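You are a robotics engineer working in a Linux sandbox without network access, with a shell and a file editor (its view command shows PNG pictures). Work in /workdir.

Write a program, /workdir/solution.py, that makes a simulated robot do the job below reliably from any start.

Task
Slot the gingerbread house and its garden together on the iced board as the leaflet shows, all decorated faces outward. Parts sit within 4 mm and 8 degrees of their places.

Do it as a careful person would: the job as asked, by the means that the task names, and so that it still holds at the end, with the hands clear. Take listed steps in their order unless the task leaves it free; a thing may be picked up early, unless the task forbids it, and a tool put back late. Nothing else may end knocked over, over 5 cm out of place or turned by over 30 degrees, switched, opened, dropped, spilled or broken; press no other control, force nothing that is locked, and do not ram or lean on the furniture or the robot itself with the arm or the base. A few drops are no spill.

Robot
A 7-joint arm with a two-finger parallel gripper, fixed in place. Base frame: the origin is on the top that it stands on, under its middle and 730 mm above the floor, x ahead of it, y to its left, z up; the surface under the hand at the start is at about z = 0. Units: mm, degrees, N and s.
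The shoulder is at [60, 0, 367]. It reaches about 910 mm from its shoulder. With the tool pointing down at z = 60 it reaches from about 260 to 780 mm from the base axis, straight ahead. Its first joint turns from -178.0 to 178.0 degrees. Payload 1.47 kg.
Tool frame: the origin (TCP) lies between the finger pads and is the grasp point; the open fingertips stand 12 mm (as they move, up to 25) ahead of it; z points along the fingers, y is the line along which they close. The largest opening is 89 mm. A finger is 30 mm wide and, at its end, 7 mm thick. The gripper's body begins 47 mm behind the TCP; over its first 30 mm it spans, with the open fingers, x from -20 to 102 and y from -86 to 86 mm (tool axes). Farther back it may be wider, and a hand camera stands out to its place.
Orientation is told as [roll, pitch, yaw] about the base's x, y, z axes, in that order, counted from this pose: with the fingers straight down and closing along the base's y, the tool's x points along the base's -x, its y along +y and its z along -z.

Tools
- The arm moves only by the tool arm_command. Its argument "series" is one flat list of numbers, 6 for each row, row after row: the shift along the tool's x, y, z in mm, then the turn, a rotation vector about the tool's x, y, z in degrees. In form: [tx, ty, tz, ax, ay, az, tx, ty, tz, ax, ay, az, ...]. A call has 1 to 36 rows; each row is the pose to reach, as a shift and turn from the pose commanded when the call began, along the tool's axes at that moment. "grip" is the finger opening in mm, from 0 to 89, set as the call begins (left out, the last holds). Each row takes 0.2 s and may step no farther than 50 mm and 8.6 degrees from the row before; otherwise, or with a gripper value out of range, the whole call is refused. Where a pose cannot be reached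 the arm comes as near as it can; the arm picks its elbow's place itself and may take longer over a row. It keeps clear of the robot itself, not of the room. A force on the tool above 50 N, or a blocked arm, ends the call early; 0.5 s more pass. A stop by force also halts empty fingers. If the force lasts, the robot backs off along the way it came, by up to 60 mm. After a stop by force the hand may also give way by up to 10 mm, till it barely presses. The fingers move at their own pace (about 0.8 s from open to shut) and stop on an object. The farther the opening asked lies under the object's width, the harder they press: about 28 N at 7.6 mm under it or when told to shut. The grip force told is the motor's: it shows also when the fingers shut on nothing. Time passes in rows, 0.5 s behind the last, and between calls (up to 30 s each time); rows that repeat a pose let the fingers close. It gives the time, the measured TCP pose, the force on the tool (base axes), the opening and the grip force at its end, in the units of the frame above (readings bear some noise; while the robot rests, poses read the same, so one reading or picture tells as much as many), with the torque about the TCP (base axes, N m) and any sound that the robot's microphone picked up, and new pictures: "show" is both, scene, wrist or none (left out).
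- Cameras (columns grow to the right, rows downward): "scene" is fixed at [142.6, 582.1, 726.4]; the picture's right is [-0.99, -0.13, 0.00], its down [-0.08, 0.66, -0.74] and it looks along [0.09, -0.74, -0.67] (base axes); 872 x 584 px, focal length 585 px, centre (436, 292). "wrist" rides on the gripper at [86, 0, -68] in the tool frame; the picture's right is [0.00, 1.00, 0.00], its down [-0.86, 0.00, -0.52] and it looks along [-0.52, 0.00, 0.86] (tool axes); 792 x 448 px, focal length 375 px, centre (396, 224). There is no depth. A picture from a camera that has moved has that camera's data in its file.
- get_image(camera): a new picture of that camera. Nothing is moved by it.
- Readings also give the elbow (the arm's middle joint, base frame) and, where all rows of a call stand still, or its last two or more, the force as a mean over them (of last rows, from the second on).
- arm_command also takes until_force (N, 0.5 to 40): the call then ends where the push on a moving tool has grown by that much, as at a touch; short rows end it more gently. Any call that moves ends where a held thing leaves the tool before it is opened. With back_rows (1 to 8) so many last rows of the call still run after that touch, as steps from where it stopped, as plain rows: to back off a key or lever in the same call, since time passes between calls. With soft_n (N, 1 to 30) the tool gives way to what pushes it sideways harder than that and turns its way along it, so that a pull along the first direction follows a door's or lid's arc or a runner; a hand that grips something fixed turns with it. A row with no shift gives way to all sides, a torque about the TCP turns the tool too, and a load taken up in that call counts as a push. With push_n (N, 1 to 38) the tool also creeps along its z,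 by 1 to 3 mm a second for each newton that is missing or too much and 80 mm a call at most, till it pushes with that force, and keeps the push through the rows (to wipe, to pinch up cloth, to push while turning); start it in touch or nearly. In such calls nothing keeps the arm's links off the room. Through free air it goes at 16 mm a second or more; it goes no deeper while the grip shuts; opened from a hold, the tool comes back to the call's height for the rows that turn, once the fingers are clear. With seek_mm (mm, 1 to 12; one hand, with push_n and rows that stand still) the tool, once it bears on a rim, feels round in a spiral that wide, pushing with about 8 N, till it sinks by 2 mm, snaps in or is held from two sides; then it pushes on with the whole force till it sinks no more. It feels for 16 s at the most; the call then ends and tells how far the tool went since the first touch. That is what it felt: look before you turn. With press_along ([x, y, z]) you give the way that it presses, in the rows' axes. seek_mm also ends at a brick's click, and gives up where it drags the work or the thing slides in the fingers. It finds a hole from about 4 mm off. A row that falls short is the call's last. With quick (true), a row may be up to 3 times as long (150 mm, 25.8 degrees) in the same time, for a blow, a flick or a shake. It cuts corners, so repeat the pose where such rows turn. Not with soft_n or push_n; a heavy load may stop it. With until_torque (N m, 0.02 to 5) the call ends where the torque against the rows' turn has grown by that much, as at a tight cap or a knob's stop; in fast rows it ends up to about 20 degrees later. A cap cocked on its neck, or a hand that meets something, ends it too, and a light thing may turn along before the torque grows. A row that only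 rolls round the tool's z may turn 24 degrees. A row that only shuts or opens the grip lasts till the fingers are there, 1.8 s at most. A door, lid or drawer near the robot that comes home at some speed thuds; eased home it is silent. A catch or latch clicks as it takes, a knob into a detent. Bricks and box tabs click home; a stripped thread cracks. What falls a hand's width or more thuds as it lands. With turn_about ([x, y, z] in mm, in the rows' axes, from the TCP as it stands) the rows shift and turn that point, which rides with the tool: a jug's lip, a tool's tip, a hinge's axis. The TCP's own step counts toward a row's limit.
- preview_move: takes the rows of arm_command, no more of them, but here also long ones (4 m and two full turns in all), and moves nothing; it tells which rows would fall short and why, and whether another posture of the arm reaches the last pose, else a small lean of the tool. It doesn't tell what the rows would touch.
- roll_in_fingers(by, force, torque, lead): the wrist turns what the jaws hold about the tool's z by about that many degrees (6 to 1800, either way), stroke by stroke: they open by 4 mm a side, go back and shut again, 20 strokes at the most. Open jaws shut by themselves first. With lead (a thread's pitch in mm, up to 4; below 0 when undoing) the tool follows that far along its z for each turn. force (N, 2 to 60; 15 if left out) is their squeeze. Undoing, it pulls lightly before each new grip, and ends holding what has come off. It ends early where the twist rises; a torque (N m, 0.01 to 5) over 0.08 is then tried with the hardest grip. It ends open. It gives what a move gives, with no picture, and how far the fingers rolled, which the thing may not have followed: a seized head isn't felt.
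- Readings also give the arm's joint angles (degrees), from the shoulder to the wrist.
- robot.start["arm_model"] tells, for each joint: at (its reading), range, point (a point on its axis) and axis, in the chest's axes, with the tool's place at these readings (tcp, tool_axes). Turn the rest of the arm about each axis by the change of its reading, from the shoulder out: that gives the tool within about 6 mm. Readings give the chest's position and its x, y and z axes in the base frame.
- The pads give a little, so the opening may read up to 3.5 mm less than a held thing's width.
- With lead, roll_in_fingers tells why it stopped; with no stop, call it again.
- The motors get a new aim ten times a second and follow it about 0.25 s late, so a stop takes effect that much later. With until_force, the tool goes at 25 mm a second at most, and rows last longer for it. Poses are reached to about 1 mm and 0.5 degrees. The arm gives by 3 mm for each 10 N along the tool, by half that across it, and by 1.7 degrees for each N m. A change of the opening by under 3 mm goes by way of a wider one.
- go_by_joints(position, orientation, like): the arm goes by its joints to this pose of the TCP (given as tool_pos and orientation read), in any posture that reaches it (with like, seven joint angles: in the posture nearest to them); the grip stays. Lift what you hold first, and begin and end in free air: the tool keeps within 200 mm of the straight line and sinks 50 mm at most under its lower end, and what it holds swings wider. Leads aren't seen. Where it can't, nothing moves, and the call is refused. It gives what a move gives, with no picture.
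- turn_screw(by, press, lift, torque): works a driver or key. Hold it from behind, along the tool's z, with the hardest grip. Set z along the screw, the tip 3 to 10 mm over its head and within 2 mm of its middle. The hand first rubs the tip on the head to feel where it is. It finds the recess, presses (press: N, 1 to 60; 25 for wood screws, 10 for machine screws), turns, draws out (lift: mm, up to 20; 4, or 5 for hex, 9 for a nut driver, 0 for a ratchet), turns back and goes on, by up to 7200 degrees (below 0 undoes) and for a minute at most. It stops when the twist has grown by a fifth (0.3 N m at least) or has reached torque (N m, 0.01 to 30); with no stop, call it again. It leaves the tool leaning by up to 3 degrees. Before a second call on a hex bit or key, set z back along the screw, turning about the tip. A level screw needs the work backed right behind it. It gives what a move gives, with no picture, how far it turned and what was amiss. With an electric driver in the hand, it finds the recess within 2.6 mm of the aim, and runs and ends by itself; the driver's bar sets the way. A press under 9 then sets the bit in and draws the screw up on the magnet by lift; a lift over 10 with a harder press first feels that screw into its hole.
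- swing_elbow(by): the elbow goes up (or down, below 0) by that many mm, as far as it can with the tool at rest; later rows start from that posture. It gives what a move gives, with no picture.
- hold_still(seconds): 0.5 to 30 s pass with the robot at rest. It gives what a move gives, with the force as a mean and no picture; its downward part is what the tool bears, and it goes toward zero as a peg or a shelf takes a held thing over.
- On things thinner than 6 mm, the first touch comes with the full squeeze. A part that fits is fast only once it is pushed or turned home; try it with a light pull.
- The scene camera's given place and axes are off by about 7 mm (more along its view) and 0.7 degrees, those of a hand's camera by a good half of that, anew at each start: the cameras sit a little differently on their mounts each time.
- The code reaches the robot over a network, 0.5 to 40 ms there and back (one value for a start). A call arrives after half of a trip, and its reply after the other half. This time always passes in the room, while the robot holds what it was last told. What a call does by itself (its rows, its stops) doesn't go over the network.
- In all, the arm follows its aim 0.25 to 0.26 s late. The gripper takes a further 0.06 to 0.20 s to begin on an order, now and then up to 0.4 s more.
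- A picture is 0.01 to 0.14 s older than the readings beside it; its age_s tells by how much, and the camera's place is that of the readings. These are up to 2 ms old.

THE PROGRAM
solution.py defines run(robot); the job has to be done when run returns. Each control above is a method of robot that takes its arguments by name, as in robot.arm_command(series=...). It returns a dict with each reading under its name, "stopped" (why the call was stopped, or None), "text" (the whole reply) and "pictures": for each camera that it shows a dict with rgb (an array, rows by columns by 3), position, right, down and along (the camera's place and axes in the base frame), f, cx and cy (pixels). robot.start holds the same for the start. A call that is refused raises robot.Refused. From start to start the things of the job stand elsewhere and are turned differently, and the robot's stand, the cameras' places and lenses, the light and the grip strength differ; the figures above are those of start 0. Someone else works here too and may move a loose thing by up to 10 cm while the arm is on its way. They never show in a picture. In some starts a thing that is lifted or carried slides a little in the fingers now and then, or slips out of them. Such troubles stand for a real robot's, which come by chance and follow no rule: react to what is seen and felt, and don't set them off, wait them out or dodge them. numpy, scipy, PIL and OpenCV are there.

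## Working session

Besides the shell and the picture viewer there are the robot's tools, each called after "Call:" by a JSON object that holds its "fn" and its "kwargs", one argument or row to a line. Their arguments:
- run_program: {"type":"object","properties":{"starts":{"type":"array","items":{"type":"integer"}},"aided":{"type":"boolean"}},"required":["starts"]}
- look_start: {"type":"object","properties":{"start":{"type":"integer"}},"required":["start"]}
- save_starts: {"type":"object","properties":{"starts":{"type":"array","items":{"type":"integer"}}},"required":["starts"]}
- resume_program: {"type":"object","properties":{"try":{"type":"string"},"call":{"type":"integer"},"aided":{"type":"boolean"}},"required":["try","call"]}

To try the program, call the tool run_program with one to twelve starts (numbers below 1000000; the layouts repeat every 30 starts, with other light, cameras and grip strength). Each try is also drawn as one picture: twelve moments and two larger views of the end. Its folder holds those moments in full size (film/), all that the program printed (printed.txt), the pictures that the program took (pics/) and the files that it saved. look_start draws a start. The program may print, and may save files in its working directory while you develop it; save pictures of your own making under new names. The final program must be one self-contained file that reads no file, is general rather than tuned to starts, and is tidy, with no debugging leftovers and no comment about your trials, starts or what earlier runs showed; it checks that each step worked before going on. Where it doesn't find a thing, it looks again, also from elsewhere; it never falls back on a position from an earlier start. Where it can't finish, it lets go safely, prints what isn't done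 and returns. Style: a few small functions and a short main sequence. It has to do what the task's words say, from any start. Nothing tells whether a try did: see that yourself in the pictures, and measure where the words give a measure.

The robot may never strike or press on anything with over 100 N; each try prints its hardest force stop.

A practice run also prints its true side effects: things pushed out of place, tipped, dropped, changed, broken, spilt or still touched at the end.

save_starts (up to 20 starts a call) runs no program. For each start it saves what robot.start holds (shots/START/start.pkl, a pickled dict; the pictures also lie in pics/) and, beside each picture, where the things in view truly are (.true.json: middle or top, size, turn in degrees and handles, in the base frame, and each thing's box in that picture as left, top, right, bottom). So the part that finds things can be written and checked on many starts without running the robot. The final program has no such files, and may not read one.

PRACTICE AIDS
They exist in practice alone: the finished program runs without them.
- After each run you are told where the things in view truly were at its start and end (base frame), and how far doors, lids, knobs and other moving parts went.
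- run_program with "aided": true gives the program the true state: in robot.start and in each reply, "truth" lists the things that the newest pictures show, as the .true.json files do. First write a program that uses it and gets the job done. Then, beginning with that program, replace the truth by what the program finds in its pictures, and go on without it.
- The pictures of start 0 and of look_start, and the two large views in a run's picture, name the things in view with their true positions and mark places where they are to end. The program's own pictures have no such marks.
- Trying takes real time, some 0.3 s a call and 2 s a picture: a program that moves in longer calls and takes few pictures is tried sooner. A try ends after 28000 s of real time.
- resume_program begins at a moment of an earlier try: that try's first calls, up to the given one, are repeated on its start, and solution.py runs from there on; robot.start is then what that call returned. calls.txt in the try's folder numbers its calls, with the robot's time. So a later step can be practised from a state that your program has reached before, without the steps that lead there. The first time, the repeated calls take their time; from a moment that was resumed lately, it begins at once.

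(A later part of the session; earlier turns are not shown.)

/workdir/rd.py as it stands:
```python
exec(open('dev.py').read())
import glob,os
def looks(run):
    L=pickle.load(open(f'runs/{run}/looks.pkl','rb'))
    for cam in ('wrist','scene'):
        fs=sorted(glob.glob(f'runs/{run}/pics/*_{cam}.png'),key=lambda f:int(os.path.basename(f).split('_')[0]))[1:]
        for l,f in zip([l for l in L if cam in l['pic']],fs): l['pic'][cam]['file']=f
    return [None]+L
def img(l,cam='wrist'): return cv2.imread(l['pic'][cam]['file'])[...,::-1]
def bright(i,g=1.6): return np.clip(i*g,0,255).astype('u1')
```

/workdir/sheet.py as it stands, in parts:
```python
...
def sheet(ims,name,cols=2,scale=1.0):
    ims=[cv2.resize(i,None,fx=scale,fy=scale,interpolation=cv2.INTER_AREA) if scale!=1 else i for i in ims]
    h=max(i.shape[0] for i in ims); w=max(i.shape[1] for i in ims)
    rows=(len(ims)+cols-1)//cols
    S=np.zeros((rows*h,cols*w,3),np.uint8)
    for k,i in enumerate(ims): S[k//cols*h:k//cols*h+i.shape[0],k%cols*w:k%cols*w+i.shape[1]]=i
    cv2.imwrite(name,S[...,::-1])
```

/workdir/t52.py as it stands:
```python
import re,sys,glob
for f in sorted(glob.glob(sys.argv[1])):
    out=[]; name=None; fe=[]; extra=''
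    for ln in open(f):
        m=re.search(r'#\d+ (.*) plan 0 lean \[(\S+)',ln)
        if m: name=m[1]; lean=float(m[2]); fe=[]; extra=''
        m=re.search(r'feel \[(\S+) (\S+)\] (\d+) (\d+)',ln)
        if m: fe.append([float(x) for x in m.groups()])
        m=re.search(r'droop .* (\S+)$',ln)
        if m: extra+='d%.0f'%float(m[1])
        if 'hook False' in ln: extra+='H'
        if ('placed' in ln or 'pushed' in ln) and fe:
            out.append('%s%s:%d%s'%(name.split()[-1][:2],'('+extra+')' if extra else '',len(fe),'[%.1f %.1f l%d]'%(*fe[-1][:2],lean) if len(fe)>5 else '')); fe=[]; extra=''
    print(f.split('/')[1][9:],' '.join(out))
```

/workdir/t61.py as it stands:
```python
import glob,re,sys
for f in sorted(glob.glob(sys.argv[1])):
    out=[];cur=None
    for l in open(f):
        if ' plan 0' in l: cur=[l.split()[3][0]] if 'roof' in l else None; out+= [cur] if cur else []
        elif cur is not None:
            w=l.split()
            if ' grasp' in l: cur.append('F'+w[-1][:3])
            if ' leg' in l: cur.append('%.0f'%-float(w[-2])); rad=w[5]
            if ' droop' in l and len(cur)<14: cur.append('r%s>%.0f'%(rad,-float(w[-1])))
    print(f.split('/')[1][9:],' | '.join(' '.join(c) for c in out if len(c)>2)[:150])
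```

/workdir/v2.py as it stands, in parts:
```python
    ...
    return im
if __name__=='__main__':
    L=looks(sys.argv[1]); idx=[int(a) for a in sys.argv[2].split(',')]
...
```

Call:
{"fn": "run_program", "kwargs": {
  "starts": [270,271,272,273,274,275,276,277,278,279,280,281]
}}

```text
start 270: the program ran to its end; ended at 1285 s after 954 calls; force stops 0; side effects: none; picture: runs/049_start270/film.png
truly, at the start (base frame, mm): iced board middle [292.0, -118.0, 10.0], turned -94.0 degrees; ridge biscuit middle [357.0, -483.0, 36.0], turned -110.0 degrees; door gable middle [327.0, 212.0, 63.0], turned -86.0 degrees; window gable middle [366.0, 214.0, 63.0], turned -86.0 degrees; chimney biscuit middle [192.0, -513.0, 36.0], turned -110.0 degrees; gingerbread man middle [296.0, -371.0, 44.0], turned -110.0 degrees; snowman biscuit middle [267.0, -450.0, 45.0], turned -110.0 degrees; wall biscuit middle [171.0, 201.0, 43.0], turned -86.0 degrees; roof biscuit middle [249.0, 206.0, 56.0], turned -86.0 degrees; forked tree biscuit middle [237.0, -530.0, 47.0], turned -110.0 degrees; pointed tree biscuit middle [341.0, -387.0, 51.0], turned -110.0 degrees; fence biscuit middle [251.0, -354.0, 30.0], turned -110.0 degrees; wall biscuit middle [210.0, 204.0, 43.0], turned -86.0 degrees; roof biscuit middle [288.0, 209.0, 56.0], turned -86.0 degrees; forked tree biscuit middle [282.0, -547.0, 47.0], turned -110.0 degrees; pointed tree biscuit middle [312.0, -467.0, 51.0], turned -110.0 degrees
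truly, at the end (base frame, mm): iced board middle [292.0, -118.0, 10.0], turned -94.0 degrees; ridge biscuit middle [322.0, -120.0, 137.0], turned 177.0 degrees; door gable middle [277.0, -117.0, 76.0], turned -94.0 degrees; window gable middle [367.0, -123.0, 76.0], turned 86.0 degrees; chimney biscuit middle [323.0, -120.0, 165.0], turned -94.0 degrees; gingerbread man middle [213.0, -71.0, 46.0], turned -94.0 degrees; snowman biscuit middle [208.0, -155.0, 47.0], turned -94.0 degrees; wall biscuit middle [325.0, -75.0, 44.0], turned 176.0 degrees; roof biscuit middle [325.0, -76.0, 100.0], turned 176.0 degrees; forked tree biscuit middle [314.0, -242.0, 48.0], turned -94.0 degrees; pointed tree biscuit middle [331.0, 2.0, 64.0], turned -4.0 degrees; fence biscuit middle [218.0, 2.0, 31.0], turned 86.0 degrees; wall biscuit middle [319.0, -165.0, 44.0], turned -4.0 degrees; roof biscuit middle [319.0, -164.0, 100.0], turned -4.0 degrees; forked tree biscuit middle [331.0, 1.0, 48.0], turned -94.0 degrees; pointed tree biscuit middle [315.0, -241.0, 64.0], turned -3.0 degrees
cpu 14 clock 1285.0 last: 1285.0 c952 #108   find again board 0.91 [0.50 -0.25 -0.19]

start 271: the program ran to its end; ended at 1440 s after 1091 calls; force stops 0; side effects: none; picture: runs/049_start271/film.png
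truly, at the start (base frame, mm): iced board middle [278.0, 28.0, 10.0], turned -88.0 degrees; ridge biscuit middle [276.0, -286.0, 36.0], turned -87.0 degrees; door gable middle [291.0, 312.0, 63.0], turned -92.0 degrees; window gable middle [330.0, 310.0, 63.0], turned -92.0 degrees; gingerbread man middle [175.0, -207.0, 44.0], turned -87.0 degrees; snowman biscuit middle [180.0, -292.0, 45.0], turned -87.0 degrees; wall biscuit middle [135.0, 317.0, 43.0], turned -92.0 degrees; roof biscuit middle [213.0, 314.0, 56.0], turned -92.0 degrees; pointed tree biscuit middle [223.0, -204.0, 51.0], turned -87.0 degrees; fence biscuit middle [127.0, -210.0, 30.0], turned -87.0 degrees; wall biscuit middle [174.0, 316.0, 43.0], turned -92.0 degrees; roof biscuit middle [252.0, 313.0, 56.0], turned -92.0 degrees; forked tree biscuit middle [233.0, -374.0, 47.0], turned -87.0 degrees; pointed tree biscuit middle [228.0, -289.0, 51.0], turned -87.0 degrees; fence biscuit middle [132.0, -295.0, 30.0], turned -87.0 degrees; gingerbread house leaflet middle [571.0, 12.0, 133.0], turned -104.0 degrees
truly, at the end (base frame, mm): iced board middle [288.0, 28.0, 10.0], turned -91.0 degrees; ridge biscuit middle [318.0, 28.0, 137.0], turned 0.0 degrees; door gable middle [273.0, 28.0, 76.0], turned -91.0 degrees; window gable middle [363.0, 28.0, 76.0], turned 89.0 degrees; chimney biscuit middle [317.0, 28.0, 165.0], turned -90.0 degrees; gingerbread man middle [206.0, 71.0, 46.0], turned -91.0 degrees; snowman biscuit middle [205.0, -13.0, 47.0], turned -91.0 degrees; wall biscuit middle [318.0, 73.0, 44.0], turned 179.0 degrees; roof biscuit middle [318.0, 72.0, 100.0], turned 180.0 degrees; forked tree biscuit middle [317.0, -94.0, 48.0], turned -91.0 degrees; pointed tree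 biscuit middle [319.0, 150.0, 64.0], turned 0.0 degrees; fence biscuit middle [208.0, 144.0, 31.0], turned 89.0 degrees; wall biscuit middle [317.0, -17.0, 44.0], turned -1.0 degrees; roof biscuit middle [318.0, -17.0, 100.0], turned 0.0 degrees; forked tree biscuit middle [319.0, 150.0, 48.0], turned 89.0 degrees; pointed tree biscuit middle [317.0, -94.0, 64.0], turned 0.0 degrees
cpu 15 clock 1440.3 last: 1440.3 c1088 #112   find again board 0.91 [-0.22 -0.21 0.10]

start 272: the program ran to its end; ended at 1341 s after 989 calls; force stops 0; side effects: none; picture: runs/049_start272/film.png
truly, at the start (base frame, mm): iced board middle [282.0, 51.0, 10.0], turned -87.0 degrees; ridge biscuit middle [417.0, -303.0, 36.0], turned -79.0 degrees; door gable middle [296.0, 334.0, 63.0], turned -87.0 degrees; window gable middle [334.0, 336.0, 63.0], turned -87.0 degrees; chimney biscuit middle [291.0, -413.0, 36.0], turned -79.0 degrees; gingerbread man middle [307.0, -237.0, 44.0], turned -79.0 degrees; snowman biscuit middle [323.0, -320.0, 45.0], turned -79.0 degrees; wall biscuit middle [140.0, 326.0, 43.0], turned -87.0 degrees; roof biscuit middle [218.0, 330.0, 56.0], turned -87.0 degrees; forked tree biscuit middle [339.0, -404.0, 47.0], turned -79.0 degrees; pointed tree biscuit middle [354.0, -228.0, 51.0], turned -79.0 degrees; fence biscuit middle [260.0, -246.0, 30.0], turned -79.0 degrees; wall biscuit middle [179.0, 328.0, 43.0], turned -87.0 degrees; roof biscuit middle [257.0, 332.0, 56.0], turned -87.0 degrees; forked tree biscuit middle [386.0, -395.0, 47.0], turned -79.0 degrees; pointed tree biscuit middle [370.0, -312.0, 51.0], turned -79.0 degrees
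truly, at the end (base frame, mm): iced board middle [290.0, 51.0, 10.0], turned -89.0 degrees; ridge biscuit middle [320.0, 51.0, 137.0], turned 2.0 degrees; door gable middle [275.0, 50.0, 76.0], turned -88.0 degrees; window gable middle [364.0, 53.0, 76.0], turned 92.0 degrees; chimney biscuit middle [320.0, 52.0, 165.0], turned -89.0 degrees; gingerbread man middle [207.0, 92.0, 46.0], turned -89.0 degrees; snowman biscuit middle [208.0, 7.0, 47.0], turned -89.0 degrees; wall biscuit middle [318.0, 97.0, 44.0], turned -179.0 degrees; roof biscuit middle [318.0, 96.0, 100.0], turned -178.0 degrees; forked tree biscuit middle [322.0, -70.0, 48.0], turned -89.0 degrees; pointed tree biscuit middle [317.0, 173.0, 64.0], turned 2.0 degrees; fence biscuit middle [205.0, 164.0, 31.0], turned -89.0 degrees; wall biscuit middle [321.0, 7.0, 44.0], turned 1.0 degrees; roof biscuit middle [321.0, 7.0, 100.0], turned 2.0 degrees; forked tree biscuit middle [317.0, 173.0, 48.0], turned -89.0 degrees; pointed tree biscuit middle [323.0, -70.0, 64.0], turned 2.0 degrees
cpu 15 clock 1341.1 last: 1341.1 c988 #112   find again board 0.89 [-0.51 -0.66 -0.10]

start 273: the program ran to its end; ended at 1395 s after 1069 calls; force stops 0; side effects: none; picture: runs/049_start273/film.png
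truly, at the start (base frame, mm): iced board middle [279.0, 40.0, 10.0], turned -98.0 degrees; ridge biscuit middle [298.0, -321.0, 36.0], turned -82.0 degrees; door gable middle [286.0, 350.0, 63.0], turned -89.0 degrees; window gable middle [325.0, 351.0, 63.0], turned -89.0 degrees; chimney biscuit middle [168.0, -426.0, 36.0], turned -82.0 degrees; gingerbread man middle [191.0, -251.0, 44.0], turned -82.0 degrees; snowman biscuit middle [203.0, -335.0, 45.0], turned -82.0 degrees; roof biscuit middle [208.0, 349.0, 56.0], turned -89.0 degrees; forked tree biscuit middle [216.0, -419.0, 47.0], turned -82.0 degrees; pointed tree biscuit middle [239.0, -244.0, 51.0], turned -82.0 degrees; fence biscuit middle [144.0, -257.0, 30.0], turned -82.0 degrees; roof biscuit middle [247.0, 349.0, 56.0], turned -89.0 degrees; forked tree biscuit middle [263.0, -412.0, 47.0], turned -82.0 degrees; pointed tree biscuit middle [251.0, -328.0, 51.0], turned -82.0 degrees; fence biscuit middle [156.0, -342.0, 30.0], turned -82.0 degrees; small biscuit holder middle [227.0, -331.0, 9.0], turned -82.0 degrees
truly, at the end (base frame, mm): iced board middle [295.0, 39.0, 10.0], turned -93.0 degrees; ridge biscuit middle [325.0, 37.0, 137.0], turned -3.0 degrees; door gable middle [280.0, 40.0, 76.0], turned -93.0 degrees; window gable middle [370.0, 34.0, 76.0], turned 86.0 degrees; chimney biscuit middle [325.0, 37.0, 165.0], turned -94.0 degrees; gingerbread man middle [215.0, 85.0, 46.0], turned -93.0 degrees; snowman biscuit middle [211.0, 0.0, 47.0], turned -93.0 degrees; wall biscuit middle [327.0, 82.0, 44.0], turned 177.0 degrees; roof biscuit middle [328.0, 81.0, 100.0], turned 176.0 degrees; forked tree biscuit middle [319.0, -85.0, 48.0], turned -93.0 degrees; pointed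 tree biscuit middle [332.0, 160.0, 64.0], turned -3.0 degrees; fence biscuit middle [219.0, 158.0, 31.0], turned 87.0 degrees; wall biscuit middle [323.0, -8.0, 44.0], turned -3.0 degrees; roof biscuit middle [322.0, -7.0, 100.0], turned -4.0 degrees; forked tree biscuit middle [332.0, 159.0, 48.0], turned 88.0 degrees; pointed tree biscuit middle [318.0, -85.0, 64.0], turned -4.0 degrees
cpu 16 clock 1394.7 last: 1394.7 c1065 #111   find again board 0.86 [0.40 0.62 -0.26]

start 274: the program ran to its end; ended at 1337 s after 976 calls; force stops 0; side effects: none; picture: runs/049_start274/film.png
truly, at the start (base frame, mm): iced board middle [248.0, 240.0, 10.0], turned -88.0 degrees; ridge biscuit middle [386.0, -117.0, 36.0], turned -104.0 degrees; door gable middle [328.0, 560.0, 63.0], turned -90.0 degrees; window gable middle [367.0, 560.0, 63.0], turned -90.0 degrees; chimney biscuit middle [225.0, -163.0, 36.0], turned -104.0 degrees; gingerbread man middle [314.0, -11.0, 44.0], turned -104.0 degrees; snowman biscuit middle [293.0, -93.0, 45.0], turned -104.0 degrees; wall biscuit middle [172.0, 560.0, 43.0], turned -90.0 degrees; roof biscuit middle [250.0, 560.0, 56.0], turned -90.0 degrees; forked tree biscuit middle [272.0, -175.0, 47.0], turned -104.0 degrees; pointed tree biscuit middle [361.0, -22.0, 51.0], turned -104.0 degrees; fence biscuit middle [268.0, 1.0, 30.0], turned -104.0 degrees; wall biscuit middle [211.0, 560.0, 43.0], turned -90.0 degrees; roof biscuit middle [289.0, 560.0, 56.0], turned -90.0 degrees; forked tree biscuit middle [318.0, -187.0, 47.0], turned -104.0 degrees; pointed tree biscuit middle [340.0, -105.0, 51.0], turned -104.0 degrees
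truly, at the end (base frame, mm): iced board middle [275.0, 242.0, 10.0], turned -83.0 degrees; ridge biscuit middle [305.0, 246.0, 137.0], turned 8.0 degrees; door gable middle [260.0, 240.0, 76.0], turned -83.0 degrees; window gable middle [349.0, 251.0, 76.0], turned 97.0 degrees; chimney biscuit middle [305.0, 245.0, 165.0], turned -82.0 degrees; gingerbread man middle [188.0, 274.0, 46.0], turned -83.0 degrees; snowman biscuit middle [199.0, 190.0, 47.0], turned -83.0 degrees; wall biscuit middle [299.0, 290.0, 44.0], turned -173.0 degrees; roof biscuit middle [299.0, 289.0, 100.0], turned -173.0 degrees; forked tree biscuit middle [320.0, 125.0, 48.0], turned -83.0 degrees; pointed tree biscuit middle [289.0, 367.0, 64.0], turned 7.0 degrees; fence biscuit middle [179.0, 346.0, 31.0], turned -83.0 degrees; wall biscuit middle [310.0, 201.0, 44.0], turned 7.0 degrees; roof biscuit middle [310.0, 201.0, 100.0], turned 7.0 degrees; forked tree biscuit middle [289.0, 367.0, 48.0], turned -83.0 degrees; pointed tree biscuit middle [319.0, 124.0, 64.0], turned 7.0 degrees
cpu 16 clock 1336.8 last: 1336.8 c975 #115   find again board 0.89 [0.68 0.26 -0.40]

start 275: the program ran to its end; ended at 1343 s after 999 calls; force stops 0; side effects: none; picture: runs/049_start275/film.png
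truly, at the start (base frame, mm): iced board middle [264.0, 34.0, 10.0], turned -99.0 degrees; ridge biscuit middle [295.0, -304.0, 36.0], turned -73.0 degrees; door gable middle [339.0, 362.0, 63.0], turned -79.0 degrees; window gable middle [377.0, 369.0, 63.0], turned -79.0 degrees; chimney biscuit middle [183.0, -428.0, 36.0], turned -73.0 degrees; gingerbread man middle [178.0, -252.0, 44.0], turned -73.0 degrees; snowman biscuit middle [204.0, -333.0, 45.0], turned -73.0 degrees; wall biscuit middle [185.0, 332.0, 43.0], turned -79.0 degrees; roof biscuit middle [262.0, 347.0, 56.0], turned -79.0 degrees; forked tree biscuit middle [229.0, -414.0, 47.0], turned -73.0 degrees; pointed tree biscuit middle [224.0, -237.0, 51.0], turned -73.0 degrees; fence biscuit middle [132.0, -266.0, 30.0], turned -73.0 degrees; wall biscuit middle [224.0, 340.0, 43.0], turned -79.0 degrees; roof biscuit middle [300.0, 354.0, 56.0], turned -79.0 degrees; forked tree biscuit middle [275.0, -400.0, 47.0], turned -73.0 degrees; pointed tree biscuit middle [249.0, -319.0, 51.0], turned -73.0 degrees
truly, at the end (base frame, mm): iced board middle [290.0, 33.0, 10.0], turned -90.0 degrees; ridge biscuit middle [319.0, 32.0, 137.0], turned 0.0 degrees; door gable middle [274.0, 32.0, 76.0], turned -90.0 degrees; window gable middle [364.0, 32.0, 76.0], turned 90.0 degrees; chimney biscuit middle [319.0, 32.0, 165.0], turned -90.0 degrees; gingerbread man middle [208.0, 75.0, 46.0], turned -90.0 degrees; snowman biscuit middle [207.0, -9.0, 47.0], turned -90.0 degrees; wall biscuit middle [319.0, 78.0, 44.0], turned 180.0 degrees; roof biscuit middle [320.0, 76.0, 100.0], turned 180.0 degrees; forked tree biscuit middle [319.0, -89.0, 48.0], turned -91.0 degrees; pointed tree biscuit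 middle [321.0, 154.0, 64.0], turned -1.0 degrees; fence biscuit middle [208.0, 148.0, 31.0], turned 90.0 degrees; wall biscuit middle [319.0, -12.0, 44.0], turned 0.0 degrees; roof biscuit middle [319.0, -12.0, 100.0], turned 0.0 degrees; forked tree biscuit middle [320.0, 155.0, 48.0], turned 90.0 degrees; pointed tree biscuit middle [319.0, -89.0, 64.0], turned -1.0 degrees
cpu 15 clock 1342.7 last: 1342.7 c998 #112   find again board 0.79 [-0.13 0.78 0.01]

start 276: the program ran to its end; ended at 1244 s after 895 calls; force stops 0; side effects: none; picture: runs/049_start276/film.png
truly, at the start (base frame, mm): iced board middle [251.0, 251.0, 10.0], turned -88.0 degrees; ridge biscuit middle [393.0, -129.0, 36.0], turned -101.0 degrees; door gable middle [363.0, 533.0, 63.0], turned -93.0 degrees; window gable middle [402.0, 531.0, 63.0], turned -93.0 degrees; chimney biscuit middle [235.0, -184.0, 36.0], turned -101.0 degrees; gingerbread man middle [316.0, -27.0, 44.0], turned -101.0 degrees; snowman biscuit middle [299.0, -110.0, 45.0], turned -101.0 degrees; wall biscuit middle [207.0, 541.0, 43.0], turned -93.0 degrees; roof biscuit middle [285.0, 537.0, 56.0], turned -93.0 degrees; forked tree biscuit middle [282.0, -193.0, 47.0], turned -101.0 degrees; pointed tree biscuit middle [363.0, -36.0, 51.0], turned -101.0 degrees; fence biscuit middle [269.0, -17.0, 30.0], turned -101.0 degrees; wall biscuit middle [246.0, 539.0, 43.0], turned -93.0 degrees; roof biscuit middle [324.0, 535.0, 56.0], turned -93.0 degrees; forked tree biscuit middle [329.0, -203.0, 47.0], turned -101.0 degrees; pointed tree biscuit middle [346.0, -120.0, 51.0], turned -101.0 degrees
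truly, at the end (base frame, mm): iced board middle [270.0, 253.0, 10.0], turned -81.0 degrees; ridge biscuit middle [300.0, 256.0, 137.0], turned 8.0 degrees; door gable middle [255.0, 250.0, 76.0], turned -82.0 degrees; window gable middle [344.0, 263.0, 76.0], turned 98.0 degrees; chimney biscuit middle [300.0, 256.0, 165.0], turned -81.0 degrees; gingerbread man middle [182.0, 282.0, 46.0], turned -81.0 degrees; snowman biscuit middle [195.0, 199.0, 47.0], turned -82.0 degrees; wall biscuit middle [293.0, 301.0, 44.0], turned -172.0 degrees; roof biscuit middle [294.0, 300.0, 100.0], turned -172.0 degrees; forked tree biscuit middle [317.0, 136.0, 48.0], turned -82.0 degrees; pointed tree biscuit middle [282.0, 377.0, 64.0], turned 8.0 degrees; fence biscuit middle [171.0, 355.0, 31.0], turned 99.0 degrees; wall biscuit middle [306.0, 212.0, 44.0], turned 8.0 degrees; roof biscuit middle [305.0, 212.0, 100.0], turned 8.0 degrees; forked tree biscuit middle [282.0, 377.0, 48.0], turned -81.0 degrees; pointed tree biscuit middle [317.0, 136.0, 64.0], turned 8.0 degrees
cpu 15 clock 1244.0 last: 1244.0 c894 #111   find again board 0.85 [-0.23 0.74 -0.02]

start 277: the program ran to its end; ended at 2002 s after 1639 calls; force stops 0; side effects: none; picture: runs/049_start277/film.png
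truly, at the start (base frame, mm): iced board middle [262.0, 235.0, 10.0], turned -98.0 degrees; ridge biscuit middle [324.0, -82.0, 36.0], turned -67.0 degrees; door gable middle [282.0, 534.0, 63.0], turned -103.0 degrees; window gable middle [320.0, 525.0, 63.0], turned -103.0 degrees; chimney biscuit middle [224.0, -217.0, 36.0], turned -67.0 degrees; gingerbread man middle [203.0, -41.0, 44.0], turned -67.0 degrees; snowman biscuit middle [236.0, -120.0, 45.0], turned -67.0 degrees; wall biscuit middle [130.0, 570.0, 43.0], turned -103.0 degrees; roof biscuit middle [206.0, 552.0, 56.0], turned -103.0 degrees; forked tree biscuit middle [269.0, -198.0, 47.0], turned -67.0 degrees; pointed tree biscuit middle [247.0, -23.0, 51.0], turned -67.0 degrees; fence biscuit middle [159.0, -60.0, 30.0], turned -67.0 degrees; wall biscuit middle [168.0, 561.0, 43.0], turned -103.0 degrees; roof biscuit middle [244.0, 543.0, 56.0], turned -103.0 degrees; forked tree biscuit middle [313.0, -179.0, 47.0], turned -67.0 degrees; pointed tree biscuit middle [280.0, -101.0, 51.0], turned -67.0 degrees
truly, at the end (base frame, mm): iced board middle [287.0, 234.0, 10.0], turned -90.0 degrees; ridge biscuit middle [317.0, 233.0, 137.0], turned 0.0 degrees; door gable middle [272.0, 234.0, 76.0], turned -90.0 degrees; window gable middle [362.0, 233.0, 76.0], turned 90.0 degrees; chimney biscuit middle [317.0, 234.0, 165.0], turned -90.0 degrees; gingerbread man middle [204.0, 276.0, 46.0], turned -90.0 degrees; snowman biscuit middle [205.0, 192.0, 47.0], turned -90.0 degrees; wall biscuit middle [317.0, 279.0, 44.0], turned 180.0 degrees; roof biscuit middle [317.0, 278.0, 100.0], turned 180.0 degrees; forked tree biscuit middle [318.0, 112.0, 48.0], turned -90.0 degrees; pointed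 tree biscuit middle [317.0, 356.0, 64.0], turned -180.0 degrees; fence biscuit middle [204.0, 349.0, 31.0], turned 90.0 degrees; wall biscuit middle [317.0, 189.0, 44.0], turned 0.0 degrees; roof biscuit middle [316.0, 189.0, 100.0], turned 0.0 degrees; forked tree biscuit middle [317.0, 356.0, 48.0], turned -90.0 degrees; pointed tree biscuit middle [317.0, 112.0, 64.0], turned 0.0 degrees
cpu 17 clock 2002.5 last: 2002.5 c1638 #115   find again board 0.93 [0.79 0.52 -0.20]

start 278: the program ran to its end; ended at 1451 s after 1067 calls; force stops 0; side effects: none; picture: runs/049_start278/film.png
truly, at the start (base frame, mm): iced board middle [252.0, 331.0, 10.0], turned -83.0 degrees; ridge biscuit middle [373.0, 4.0, 36.0], turned -76.0 degrees; door gable middle [305.0, 662.0, 63.0], turned -93.0 degrees; window gable middle [344.0, 660.0, 63.0], turned -93.0 degrees; chimney biscuit middle [253.0, -113.0, 36.0], turned -76.0 degrees; gingerbread man middle [260.0, 64.0, 44.0], turned -76.0 degrees; snowman biscuit middle [280.0, -19.0, 45.0], turned -76.0 degrees; wall biscuit middle [149.0, 669.0, 43.0], turned -93.0 degrees; roof biscuit middle [227.0, 665.0, 56.0], turned -93.0 degrees; forked tree biscuit middle [300.0, -101.0, 47.0], turned -76.0 degrees; pointed tree biscuit middle [307.0, 75.0, 51.0], turned -76.0 degrees; fence biscuit middle [213.0, 53.0, 30.0], turned -76.0 degrees; wall biscuit middle [188.0, 667.0, 43.0], turned -93.0 degrees; roof biscuit middle [266.0, 663.0, 56.0], turned -93.0 degrees; forked tree biscuit middle [346.0, -90.0, 47.0], turned -76.0 degrees; pointed tree biscuit middle [327.0, -7.0, 51.0], turned -76.0 degrees
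truly, at the end (base frame, mm): iced board middle [265.0, 333.0, 10.0], turned -79.0 degrees; ridge biscuit middle [294.0, 339.0, 137.0], turned 12.0 degrees; door gable middle [250.0, 330.0, 76.0], turned -78.0 degrees; window gable middle [338.0, 348.0, 76.0], turned 101.0 degrees; chimney biscuit middle [294.0, 339.0, 165.0], turned -79.0 degrees; gingerbread man middle [176.0, 358.0, 46.0], turned -79.0 degrees; snowman biscuit middle [192.0, 275.0, 47.0], turned -78.0 degrees; wall biscuit middle [285.0, 383.0, 44.0], turned -169.0 degrees; roof biscuit middle [285.0, 383.0, 100.0], turned -168.0 degrees; forked tree biscuit middle [318.0, 219.0, 48.0], turned -79.0 degrees; pointed tree biscuit middle [271.0, 458.0, 64.0], turned 11.0 degrees; fence biscuit middle [162.0, 429.0, 31.0], turned 101.0 degrees; wall biscuit middle [302.0, 295.0, 44.0], turned 12.0 degrees; roof biscuit middle [303.0, 296.0, 100.0], turned 12.0 degrees; forked tree biscuit middle [270.0, 458.0, 48.0], turned -79.0 degrees; pointed tree biscuit middle [319.0, 219.0, 64.0], turned 11.0 degrees
cpu 15 clock 1450.8 last: 1450.8 c1066 #111   find again board 0.89 [1.99 0.98 -0.09]

start 279: the program ran to its end; ended at 1457 s after 1135 calls; force stops 0; side effects: none; picture: runs/049_start279/film.png
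truly, at the start (base frame, mm): iced board middle [445.0, -168.0, 10.0], turned 137.0 degrees; ridge biscuit middle [244.0, 142.0, 36.0], turned 116.0 degrees; door gable middle [652.0, -374.0, 63.0], turned 127.0 degrees; window gable middle [621.0, -397.0, 63.0], turned 127.0 degrees; chimney biscuit middle [337.0, 281.0, 36.0], turned 116.0 degrees; gingerbread man middle [368.0, 107.0, 44.0], turned 116.0 degrees; snowman biscuit middle [331.0, 184.0, 45.0], turned 116.0 degrees; wall biscuit middle [777.0, -280.0, 43.0], turned 127.0 degrees; roof biscuit middle [715.0, -327.0, 56.0], turned 127.0 degrees; forked tree biscuit middle [294.0, 260.0, 47.0], turned 116.0 degrees; pointed tree biscuit middle [324.0, 86.0, 51.0], turned 116.0 degrees; fence biscuit middle [411.0, 128.0, 30.0], turned 116.0 degrees; wall biscuit middle [746.0, -303.0, 43.0], turned 127.0 degrees; roof biscuit middle [683.0, -350.0, 56.0], turned 127.0 degrees; forked tree biscuit middle [250.0, 239.0, 47.0], turned 116.0 degrees; pointed tree biscuit middle [287.0, 163.0, 51.0], turned 116.0 degrees
truly, at the end (base frame, mm): iced board middle [445.0, -168.0, 10.0], turned 137.0 degrees; ridge biscuit middle [425.0, -190.0, 137.0], turned -132.0 degrees; door gable middle [455.0, -157.0, 76.0], turned 138.0 degrees; window gable middle [395.0, -223.0, 76.0], turned -42.0 degrees; chimney biscuit middle [424.0, -190.0, 165.0], turned 138.0 degrees; gingerbread man middle [531.0, -136.0, 46.0], turned 137.0 degrees; snowman biscuit middle [470.0, -79.0, 47.0], turned 137.0 degrees; wall biscuit middle [458.0, -220.0, 44.0], turned 48.0 degrees; roof biscuit middle [458.0, -219.0, 100.0], turned 48.0 degrees; forked tree biscuit middle [335.0, -107.0, 48.0], turned 137.0 degrees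; pointed tree biscuit middle [514.0, -274.0, 64.0], turned -133.0 degrees; fence biscuit middle [585.0, -186.0, 31.0], turned 137.0 degrees; wall biscuit middle [392.0, -159.0, 44.0], turned -132.0 degrees; roof biscuit middle [392.0, -161.0, 100.0], turned -132.0 degrees; forked tree biscuit middle [514.0, -273.0, 48.0], turned 137.0 degrees; pointed tree biscuit middle [335.0, -108.0, 64.0], turned -133.0 degrees
cpu 15 clock 1457.3 last: 1457.3 c1134 #109   find again board 0.81 [1.17 -0.11 0.07]

start 280: the program ran to its end; ended at 1355 s after 1015 calls; force stops 0; side effects: none; picture: runs/049_start280/film.png
truly, at the start (base frame, mm): iced board middle [260.0, -67.0, 10.0], turned -87.0 degrees; ridge biscuit middle [290.0, -390.0, 36.0], turned -63.0 degrees; door gable middle [313.0, 245.0, 63.0], turned -89.0 degrees; window gable middle [352.0, 246.0, 63.0], turned -89.0 degrees; chimney biscuit middle [202.0, -531.0, 36.0], turned -63.0 degrees; gingerbread man middle [166.0, -358.0, 44.0], turned -63.0 degrees; snowman biscuit middle [205.0, -434.0, 45.0], turned -63.0 degrees; wall biscuit middle [157.0, 242.0, 43.0], turned -89.0 degrees; roof biscuit middle [235.0, 243.0, 56.0], turned -89.0 degrees; forked tree biscuit middle [244.0, -509.0, 47.0], turned -63.0 degrees; pointed tree biscuit middle [209.0, -336.0, 51.0], turned -63.0 degrees; fence biscuit middle [123.0, -380.0, 30.0], turned -63.0 degrees; wall biscuit middle [196.0, 242.0, 43.0], turned -89.0 degrees; roof biscuit middle [274.0, 244.0, 56.0], turned -89.0 degrees; forked tree biscuit middle [287.0, -487.0, 47.0], turned -63.0 degrees; pointed tree biscuit middle [248.0, -412.0, 51.0], turned -63.0 degrees
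truly, at the end (base frame, mm): iced board middle [281.0, -66.0, 10.0], turned -94.0 degrees; ridge biscuit middle [311.0, -68.0, 137.0], turned -3.0 degrees; door gable middle [266.0, -65.0, 76.0], turned -93.0 degrees; window gable middle [356.0, -70.0, 76.0], turned 87.0 degrees; chimney biscuit middle [312.0, -68.0, 165.0], turned -93.0 degrees; gingerbread man middle [202.0, -19.0, 46.0], turned -93.0 degrees; snowman biscuit middle [197.0, -103.0, 47.0], turned -93.0 degrees; wall biscuit middle [314.0, -23.0, 44.0], turned 177.0 degrees; roof biscuit middle [314.0, -24.0, 100.0], turned 177.0 degrees; forked tree biscuit middle [304.0, -190.0, 48.0], turned -94.0 degrees; pointed tree biscuit middle [319.0, 54.0, 64.0], turned -4.0 degrees; fence biscuit middle [207.0, 53.0, 31.0], turned -94.0 degrees; roof biscuit middle [309.0, -112.0, 100.0], turned -3.0 degrees; forked tree biscuit middle [319.0, 54.0, 48.0], turned 86.0 degrees; pointed tree biscuit middle [304.0, -189.0, 64.0], turned -3.0 degrees; fence biscuit middle [192.0, -175.0, 31.0], turned 86.0 degrees
cpu 15 clock 1354.9 last: 1354.9 c1013 #111   find again board 0.93 [0.84 -0.02 -0.01]

start 281: the program ran to its end; ended at 1360 s after 1027 calls; force stops 0; side effects: none; picture: runs/049_start281/film.png
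truly, at the start (base frame, mm): iced board middle [271.0, 43.0, 10.0], turned -83.0 degrees; ridge biscuit middle [211.0, -325.0, 36.0], turned -98.0 degrees; door gable middle [249.0, 337.0, 63.0], turned -90.0 degrees; window gable middle [288.0, 337.0, 63.0], turned -90.0 degrees; chimney biscuit middle [57.0, -388.0, 36.0], turned -98.0 degrees; gingerbread man middle [128.0, -227.0, 44.0], turned -98.0 degrees; snowman biscuit middle [116.0, -311.0, 45.0], turned -98.0 degrees; wall biscuit middle [93.0, 337.0, 43.0], turned -90.0 degrees; roof biscuit middle [171.0, 337.0, 56.0], turned -90.0 degrees; forked tree biscuit middle [104.0, -395.0, 47.0], turned -98.0 degrees; pointed tree biscuit middle [176.0, -234.0, 51.0], turned -98.0 degrees; fence biscuit middle [81.0, -220.0, 30.0], turned -98.0 degrees; wall biscuit middle [132.0, 337.0, 43.0], turned -90.0 degrees; roof biscuit middle [210.0, 337.0, 56.0], turned -90.0 degrees; forked tree biscuit middle [152.0, -402.0, 47.0], turned -98.0 degrees; pointed tree biscuit middle [164.0, -318.0, 51.0], turned -98.0 degrees
truly, at the end (base frame, mm): iced board middle [290.0, 44.0, 10.0], turned -89.0 degrees; ridge biscuit middle [320.0, 45.0, 137.0], turned 1.0 degrees; door gable middle [275.0, 45.0, 76.0], turned -89.0 degrees; window gable middle [365.0, 46.0, 76.0], turned 91.0 degrees; chimney biscuit middle [320.0, 46.0, 165.0], turned -89.0 degrees; gingerbread man middle [208.0, 85.0, 46.0], turned -89.0 degrees; snowman biscuit middle [208.0, 1.0, 47.0], turned -89.0 degrees; wall biscuit middle [319.0, 90.0, 44.0], turned -179.0 degrees; roof biscuit middle [320.0, 90.0, 100.0], turned -179.0 degrees; forked tree biscuit middle [322.0, -77.0, 48.0], turned -89.0 degrees; pointed tree biscuit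 middle [319.0, 167.0, 64.0], turned 1.0 degrees; fence biscuit middle [206.0, 158.0, 31.0], turned 91.0 degrees; wall biscuit middle [320.0, 0.0, 44.0], turned 1.0 degrees; roof biscuit middle [321.0, 1.0, 100.0], turned 1.0 degrees; forked tree biscuit middle [319.0, 167.0, 48.0], turned 91.0 degrees; pointed tree biscuit middle [323.0, -76.0, 64.0], turned 1.0 degrees
cpu 15 clock 1360.4 last: 1360.4 c1024 #114   find again board 0.92 [0.01 0.60 -0.03]
```

```bash
cd /workdir && cp -r src src_049 && cp solution.py solution_049.py && cat > t73.py <<'E'
exec(open('v2.py').read().split("if __name__")[0])
import glob,sys
out=[]
for d in sorted(glob.glob(sys.argv[1])):
    fs=sorted(glob.glob(d+'/pics/*_wrist.png'),key=lambda f:int(os.path.basename(f).split('_')[0]))
    im=cv2.imread(fs[-1])[...,::-1][:400,150:650]; im=bright(im,150/np.percentile(im,80)).copy()
    cv2.putText(im,d.split('start')[1],(5,25),0,.8,(255,255,0),2); out.append(im)
sheet(out,'v/a.png',cols=4,scale=.8)
E
python3 t73.py 'runs/049_*'; python3 t52.py 'runs/049*/log.txt' | tail -22; python3 t61.py 'runs/049*/log.txt' | cut -c1-160; for f in runs/049_*/log.txt; do n=$(grep -cE 'SHORT|STOP|HEARD' $f); [ $n -gt 0 ] && echo $f $n $(grep -E 'SHORT|STOP|HEARD' $f | head -1 | cut -c1-170); done; cat runs/049*/printed.txt | grep -v cpu
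```

```text
270 wa:5 wa:2 ga:1 ga:1 ri:1 ro(d-0):4 ro:1 ro(d-2):1 ch:1 tr:2 tr:2 tr:1 tr:1 fe:4 fe:1 ma:5 sn:1
271 wa:3 wa:32[2.1 0.3 l0] ga:1 ga:1 ri:1 ro(d-2):2 ro:1 ro(d-2):1 ch:1 bo:1 tr:1 tr:3 tr:1 tr:1 fe:13[0.5 -1.4 l-10] fe:10[0.0 -0.4 l15] ma:2 sn:1
272 wa:1 wa:5 ga:1 ga:2 ri:1 ro(d0):2 ro:1 ro(d-1Hd-2):2 ch:1 bo:1 tr:3 tr:2 tr:1 tr:1 fe:4 fe:1 ma:1 sn:15[-0.3 -2.0 l40]
273 wa:2 wa:2 ga:1 ga:1 ri:1 ro(d-2):2 ro:1 ro(d-5):8[1.7 0.1 l0] ch:1 bo:2 tr:4 tr:3 tr:1 tr:1 fe:2 fe:3 ma:1 sn:1
274 wa:1 wa:8[1.6 0.1 l0] ga:1 ga:1 ri:1 ro(d-2):1 ro:1 ro(d-2):1 ch:1 bo:1 bo:1 tr:1 tr:2 tr:1 tr:1 fe:9[-1.6 1.2 l-10] fe:4 ma:2 sn:1
275 wa:1 wa:3 ga:1 ga:1 ri:1 ro(d-2):1 ro:1 ro(d-1):4 ch:1 bo:1 tr:7[0.9 0.5 l0] tr:8[1.8 0.9 l0] tr:1 tr:1 fe:10[1.1 -0.2 l-5] fe:4 ma:6[-0.3 0.1 l-10] sn:3
276 wa:1 wa:3 ga:1 ga:1 ri:1 ro(d-3):1 ro:1 ro(d-1):2 ch:1 bo:1 tr:2 tr:1 tr:1 tr:1 fe:1 fe:1 ma:1 sn:1
277 wa:6[-0.1 -1.2 l0] wa:3 ga:1 ga:1 ri:1 ro(d-4):4 ro:1 ro(d-6):2 ch:1 bo:1 tr:5 tr:2 tr:1 tr:1 ra:1 fe:26[0.6 0.2 l25] fe:21[-0.6 -0.4 l20] ma:1 sn:5
278 wa:2 wa:6[-1.6 -0.7 l0] ga:1 ga:1 ri:1 ro(d-1):1 ro:1 ro(d-4):2 ch:1 bo:1 tr:1 tr:8[2.0 -0.4 l0] tr:1 tr:1 fe:23[-2.6 0.1 l35] fe:2 ma:1 sn:2
279 wa:1 wa:3 ga:2 ga:1 ri:1 ro(d-6):2 ro:1 ro(d-4):6[2.2 0.5 l15] ch:1 tr:1 tr:2 tr:1 tr:1 fe:5 fe:41[-1.0 0.6 l0] ma:1 sn:1
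280 wa:1 wa:4 ga:1 ga:1 ri:1 ro(d0):1 ro:1 ro(d-2):1 ch:1 bo:2 tr:5 tr:4 tr:1 tr:1 fe:6[-0.4 0.8 l25] fe:9[-0.5 -0.7 l20] ma:1 sn:7[-0.5 1.7 l-20]
281 wa:2 wa:4 ga:1 ga:1 ri:1 ro(d-1):1 ro:1 ro(d-2):2 ch:1 bo:1 bo:1 tr:1 tr:4 tr:1 tr:1 fe:1 fe:21[1.0 -0.2 l-20] ma:3 sn:1
270 r F4.4 -0 0 -0 -0 1 r488>0 | l F3.4 F4.5 1 1 1 1 1 2 r525>2
271 r F4.3 1 1 1 2 2 r479>2 | l F3.4 F4.5 -0 1 1 1 2 4 r475>2
272 r F4.2 -0 -0 -0 -0 1 r490>-0 | l F3.9 F4.2 0 -0 0 0 0 1 r477>1 r477>2
273 r F4.5 0 1 1 1 2 r486>2 | l F3.7 F3.9 2 2 3 4 4 6 r463>5
274 r F4.6 1 1 1 2 3 r548>2 | l F3.5 F4.2 0 0 1 1 1 1 r471>2
275 r F4.6 1 1 1 2 r470>2 | l F3.3 F4.5 0 0 1 0 1 1 1 r446>1
276 r F4.6 1 2 1 3 r558>3 | l F3.3 F4.4 1 1 2 1 1 1 1 r476>1
277 r F4.6 2 2 2 3 4 r541>4 | l F3.0 F4.4 2 2 3 3 3 5 r452>6
278 r F4.4 1 1 1 1 1 r621>1 | l F3.2 F4.2 4 4 4 4 4 5 r531>4
279 r F4.9 5 4 5 5 6 r496>6 | l F3.5 F4.3 3 3 3 3 3 3 4 r452>4
280 r F4.1 -0 0 0 0 0 r444>-0 | l F3.8 F4.4 -0 -0 0 0 1 2 r477>2
281 r F4.7 1 1 0 0 1 r475>1 | l F3.6 F4.3 1 1 1 1 1 3 r469>2
runs/049_start278/log.txt 1 479.8 c351 #37 SHORT arm_command [79.00 55.50 -29.10 23.50 11.70 130.10 -25.90] as far as the arm can: row 9 (row 9: the arm is stretched; short by 7.0 mm and 0.0 deg
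```

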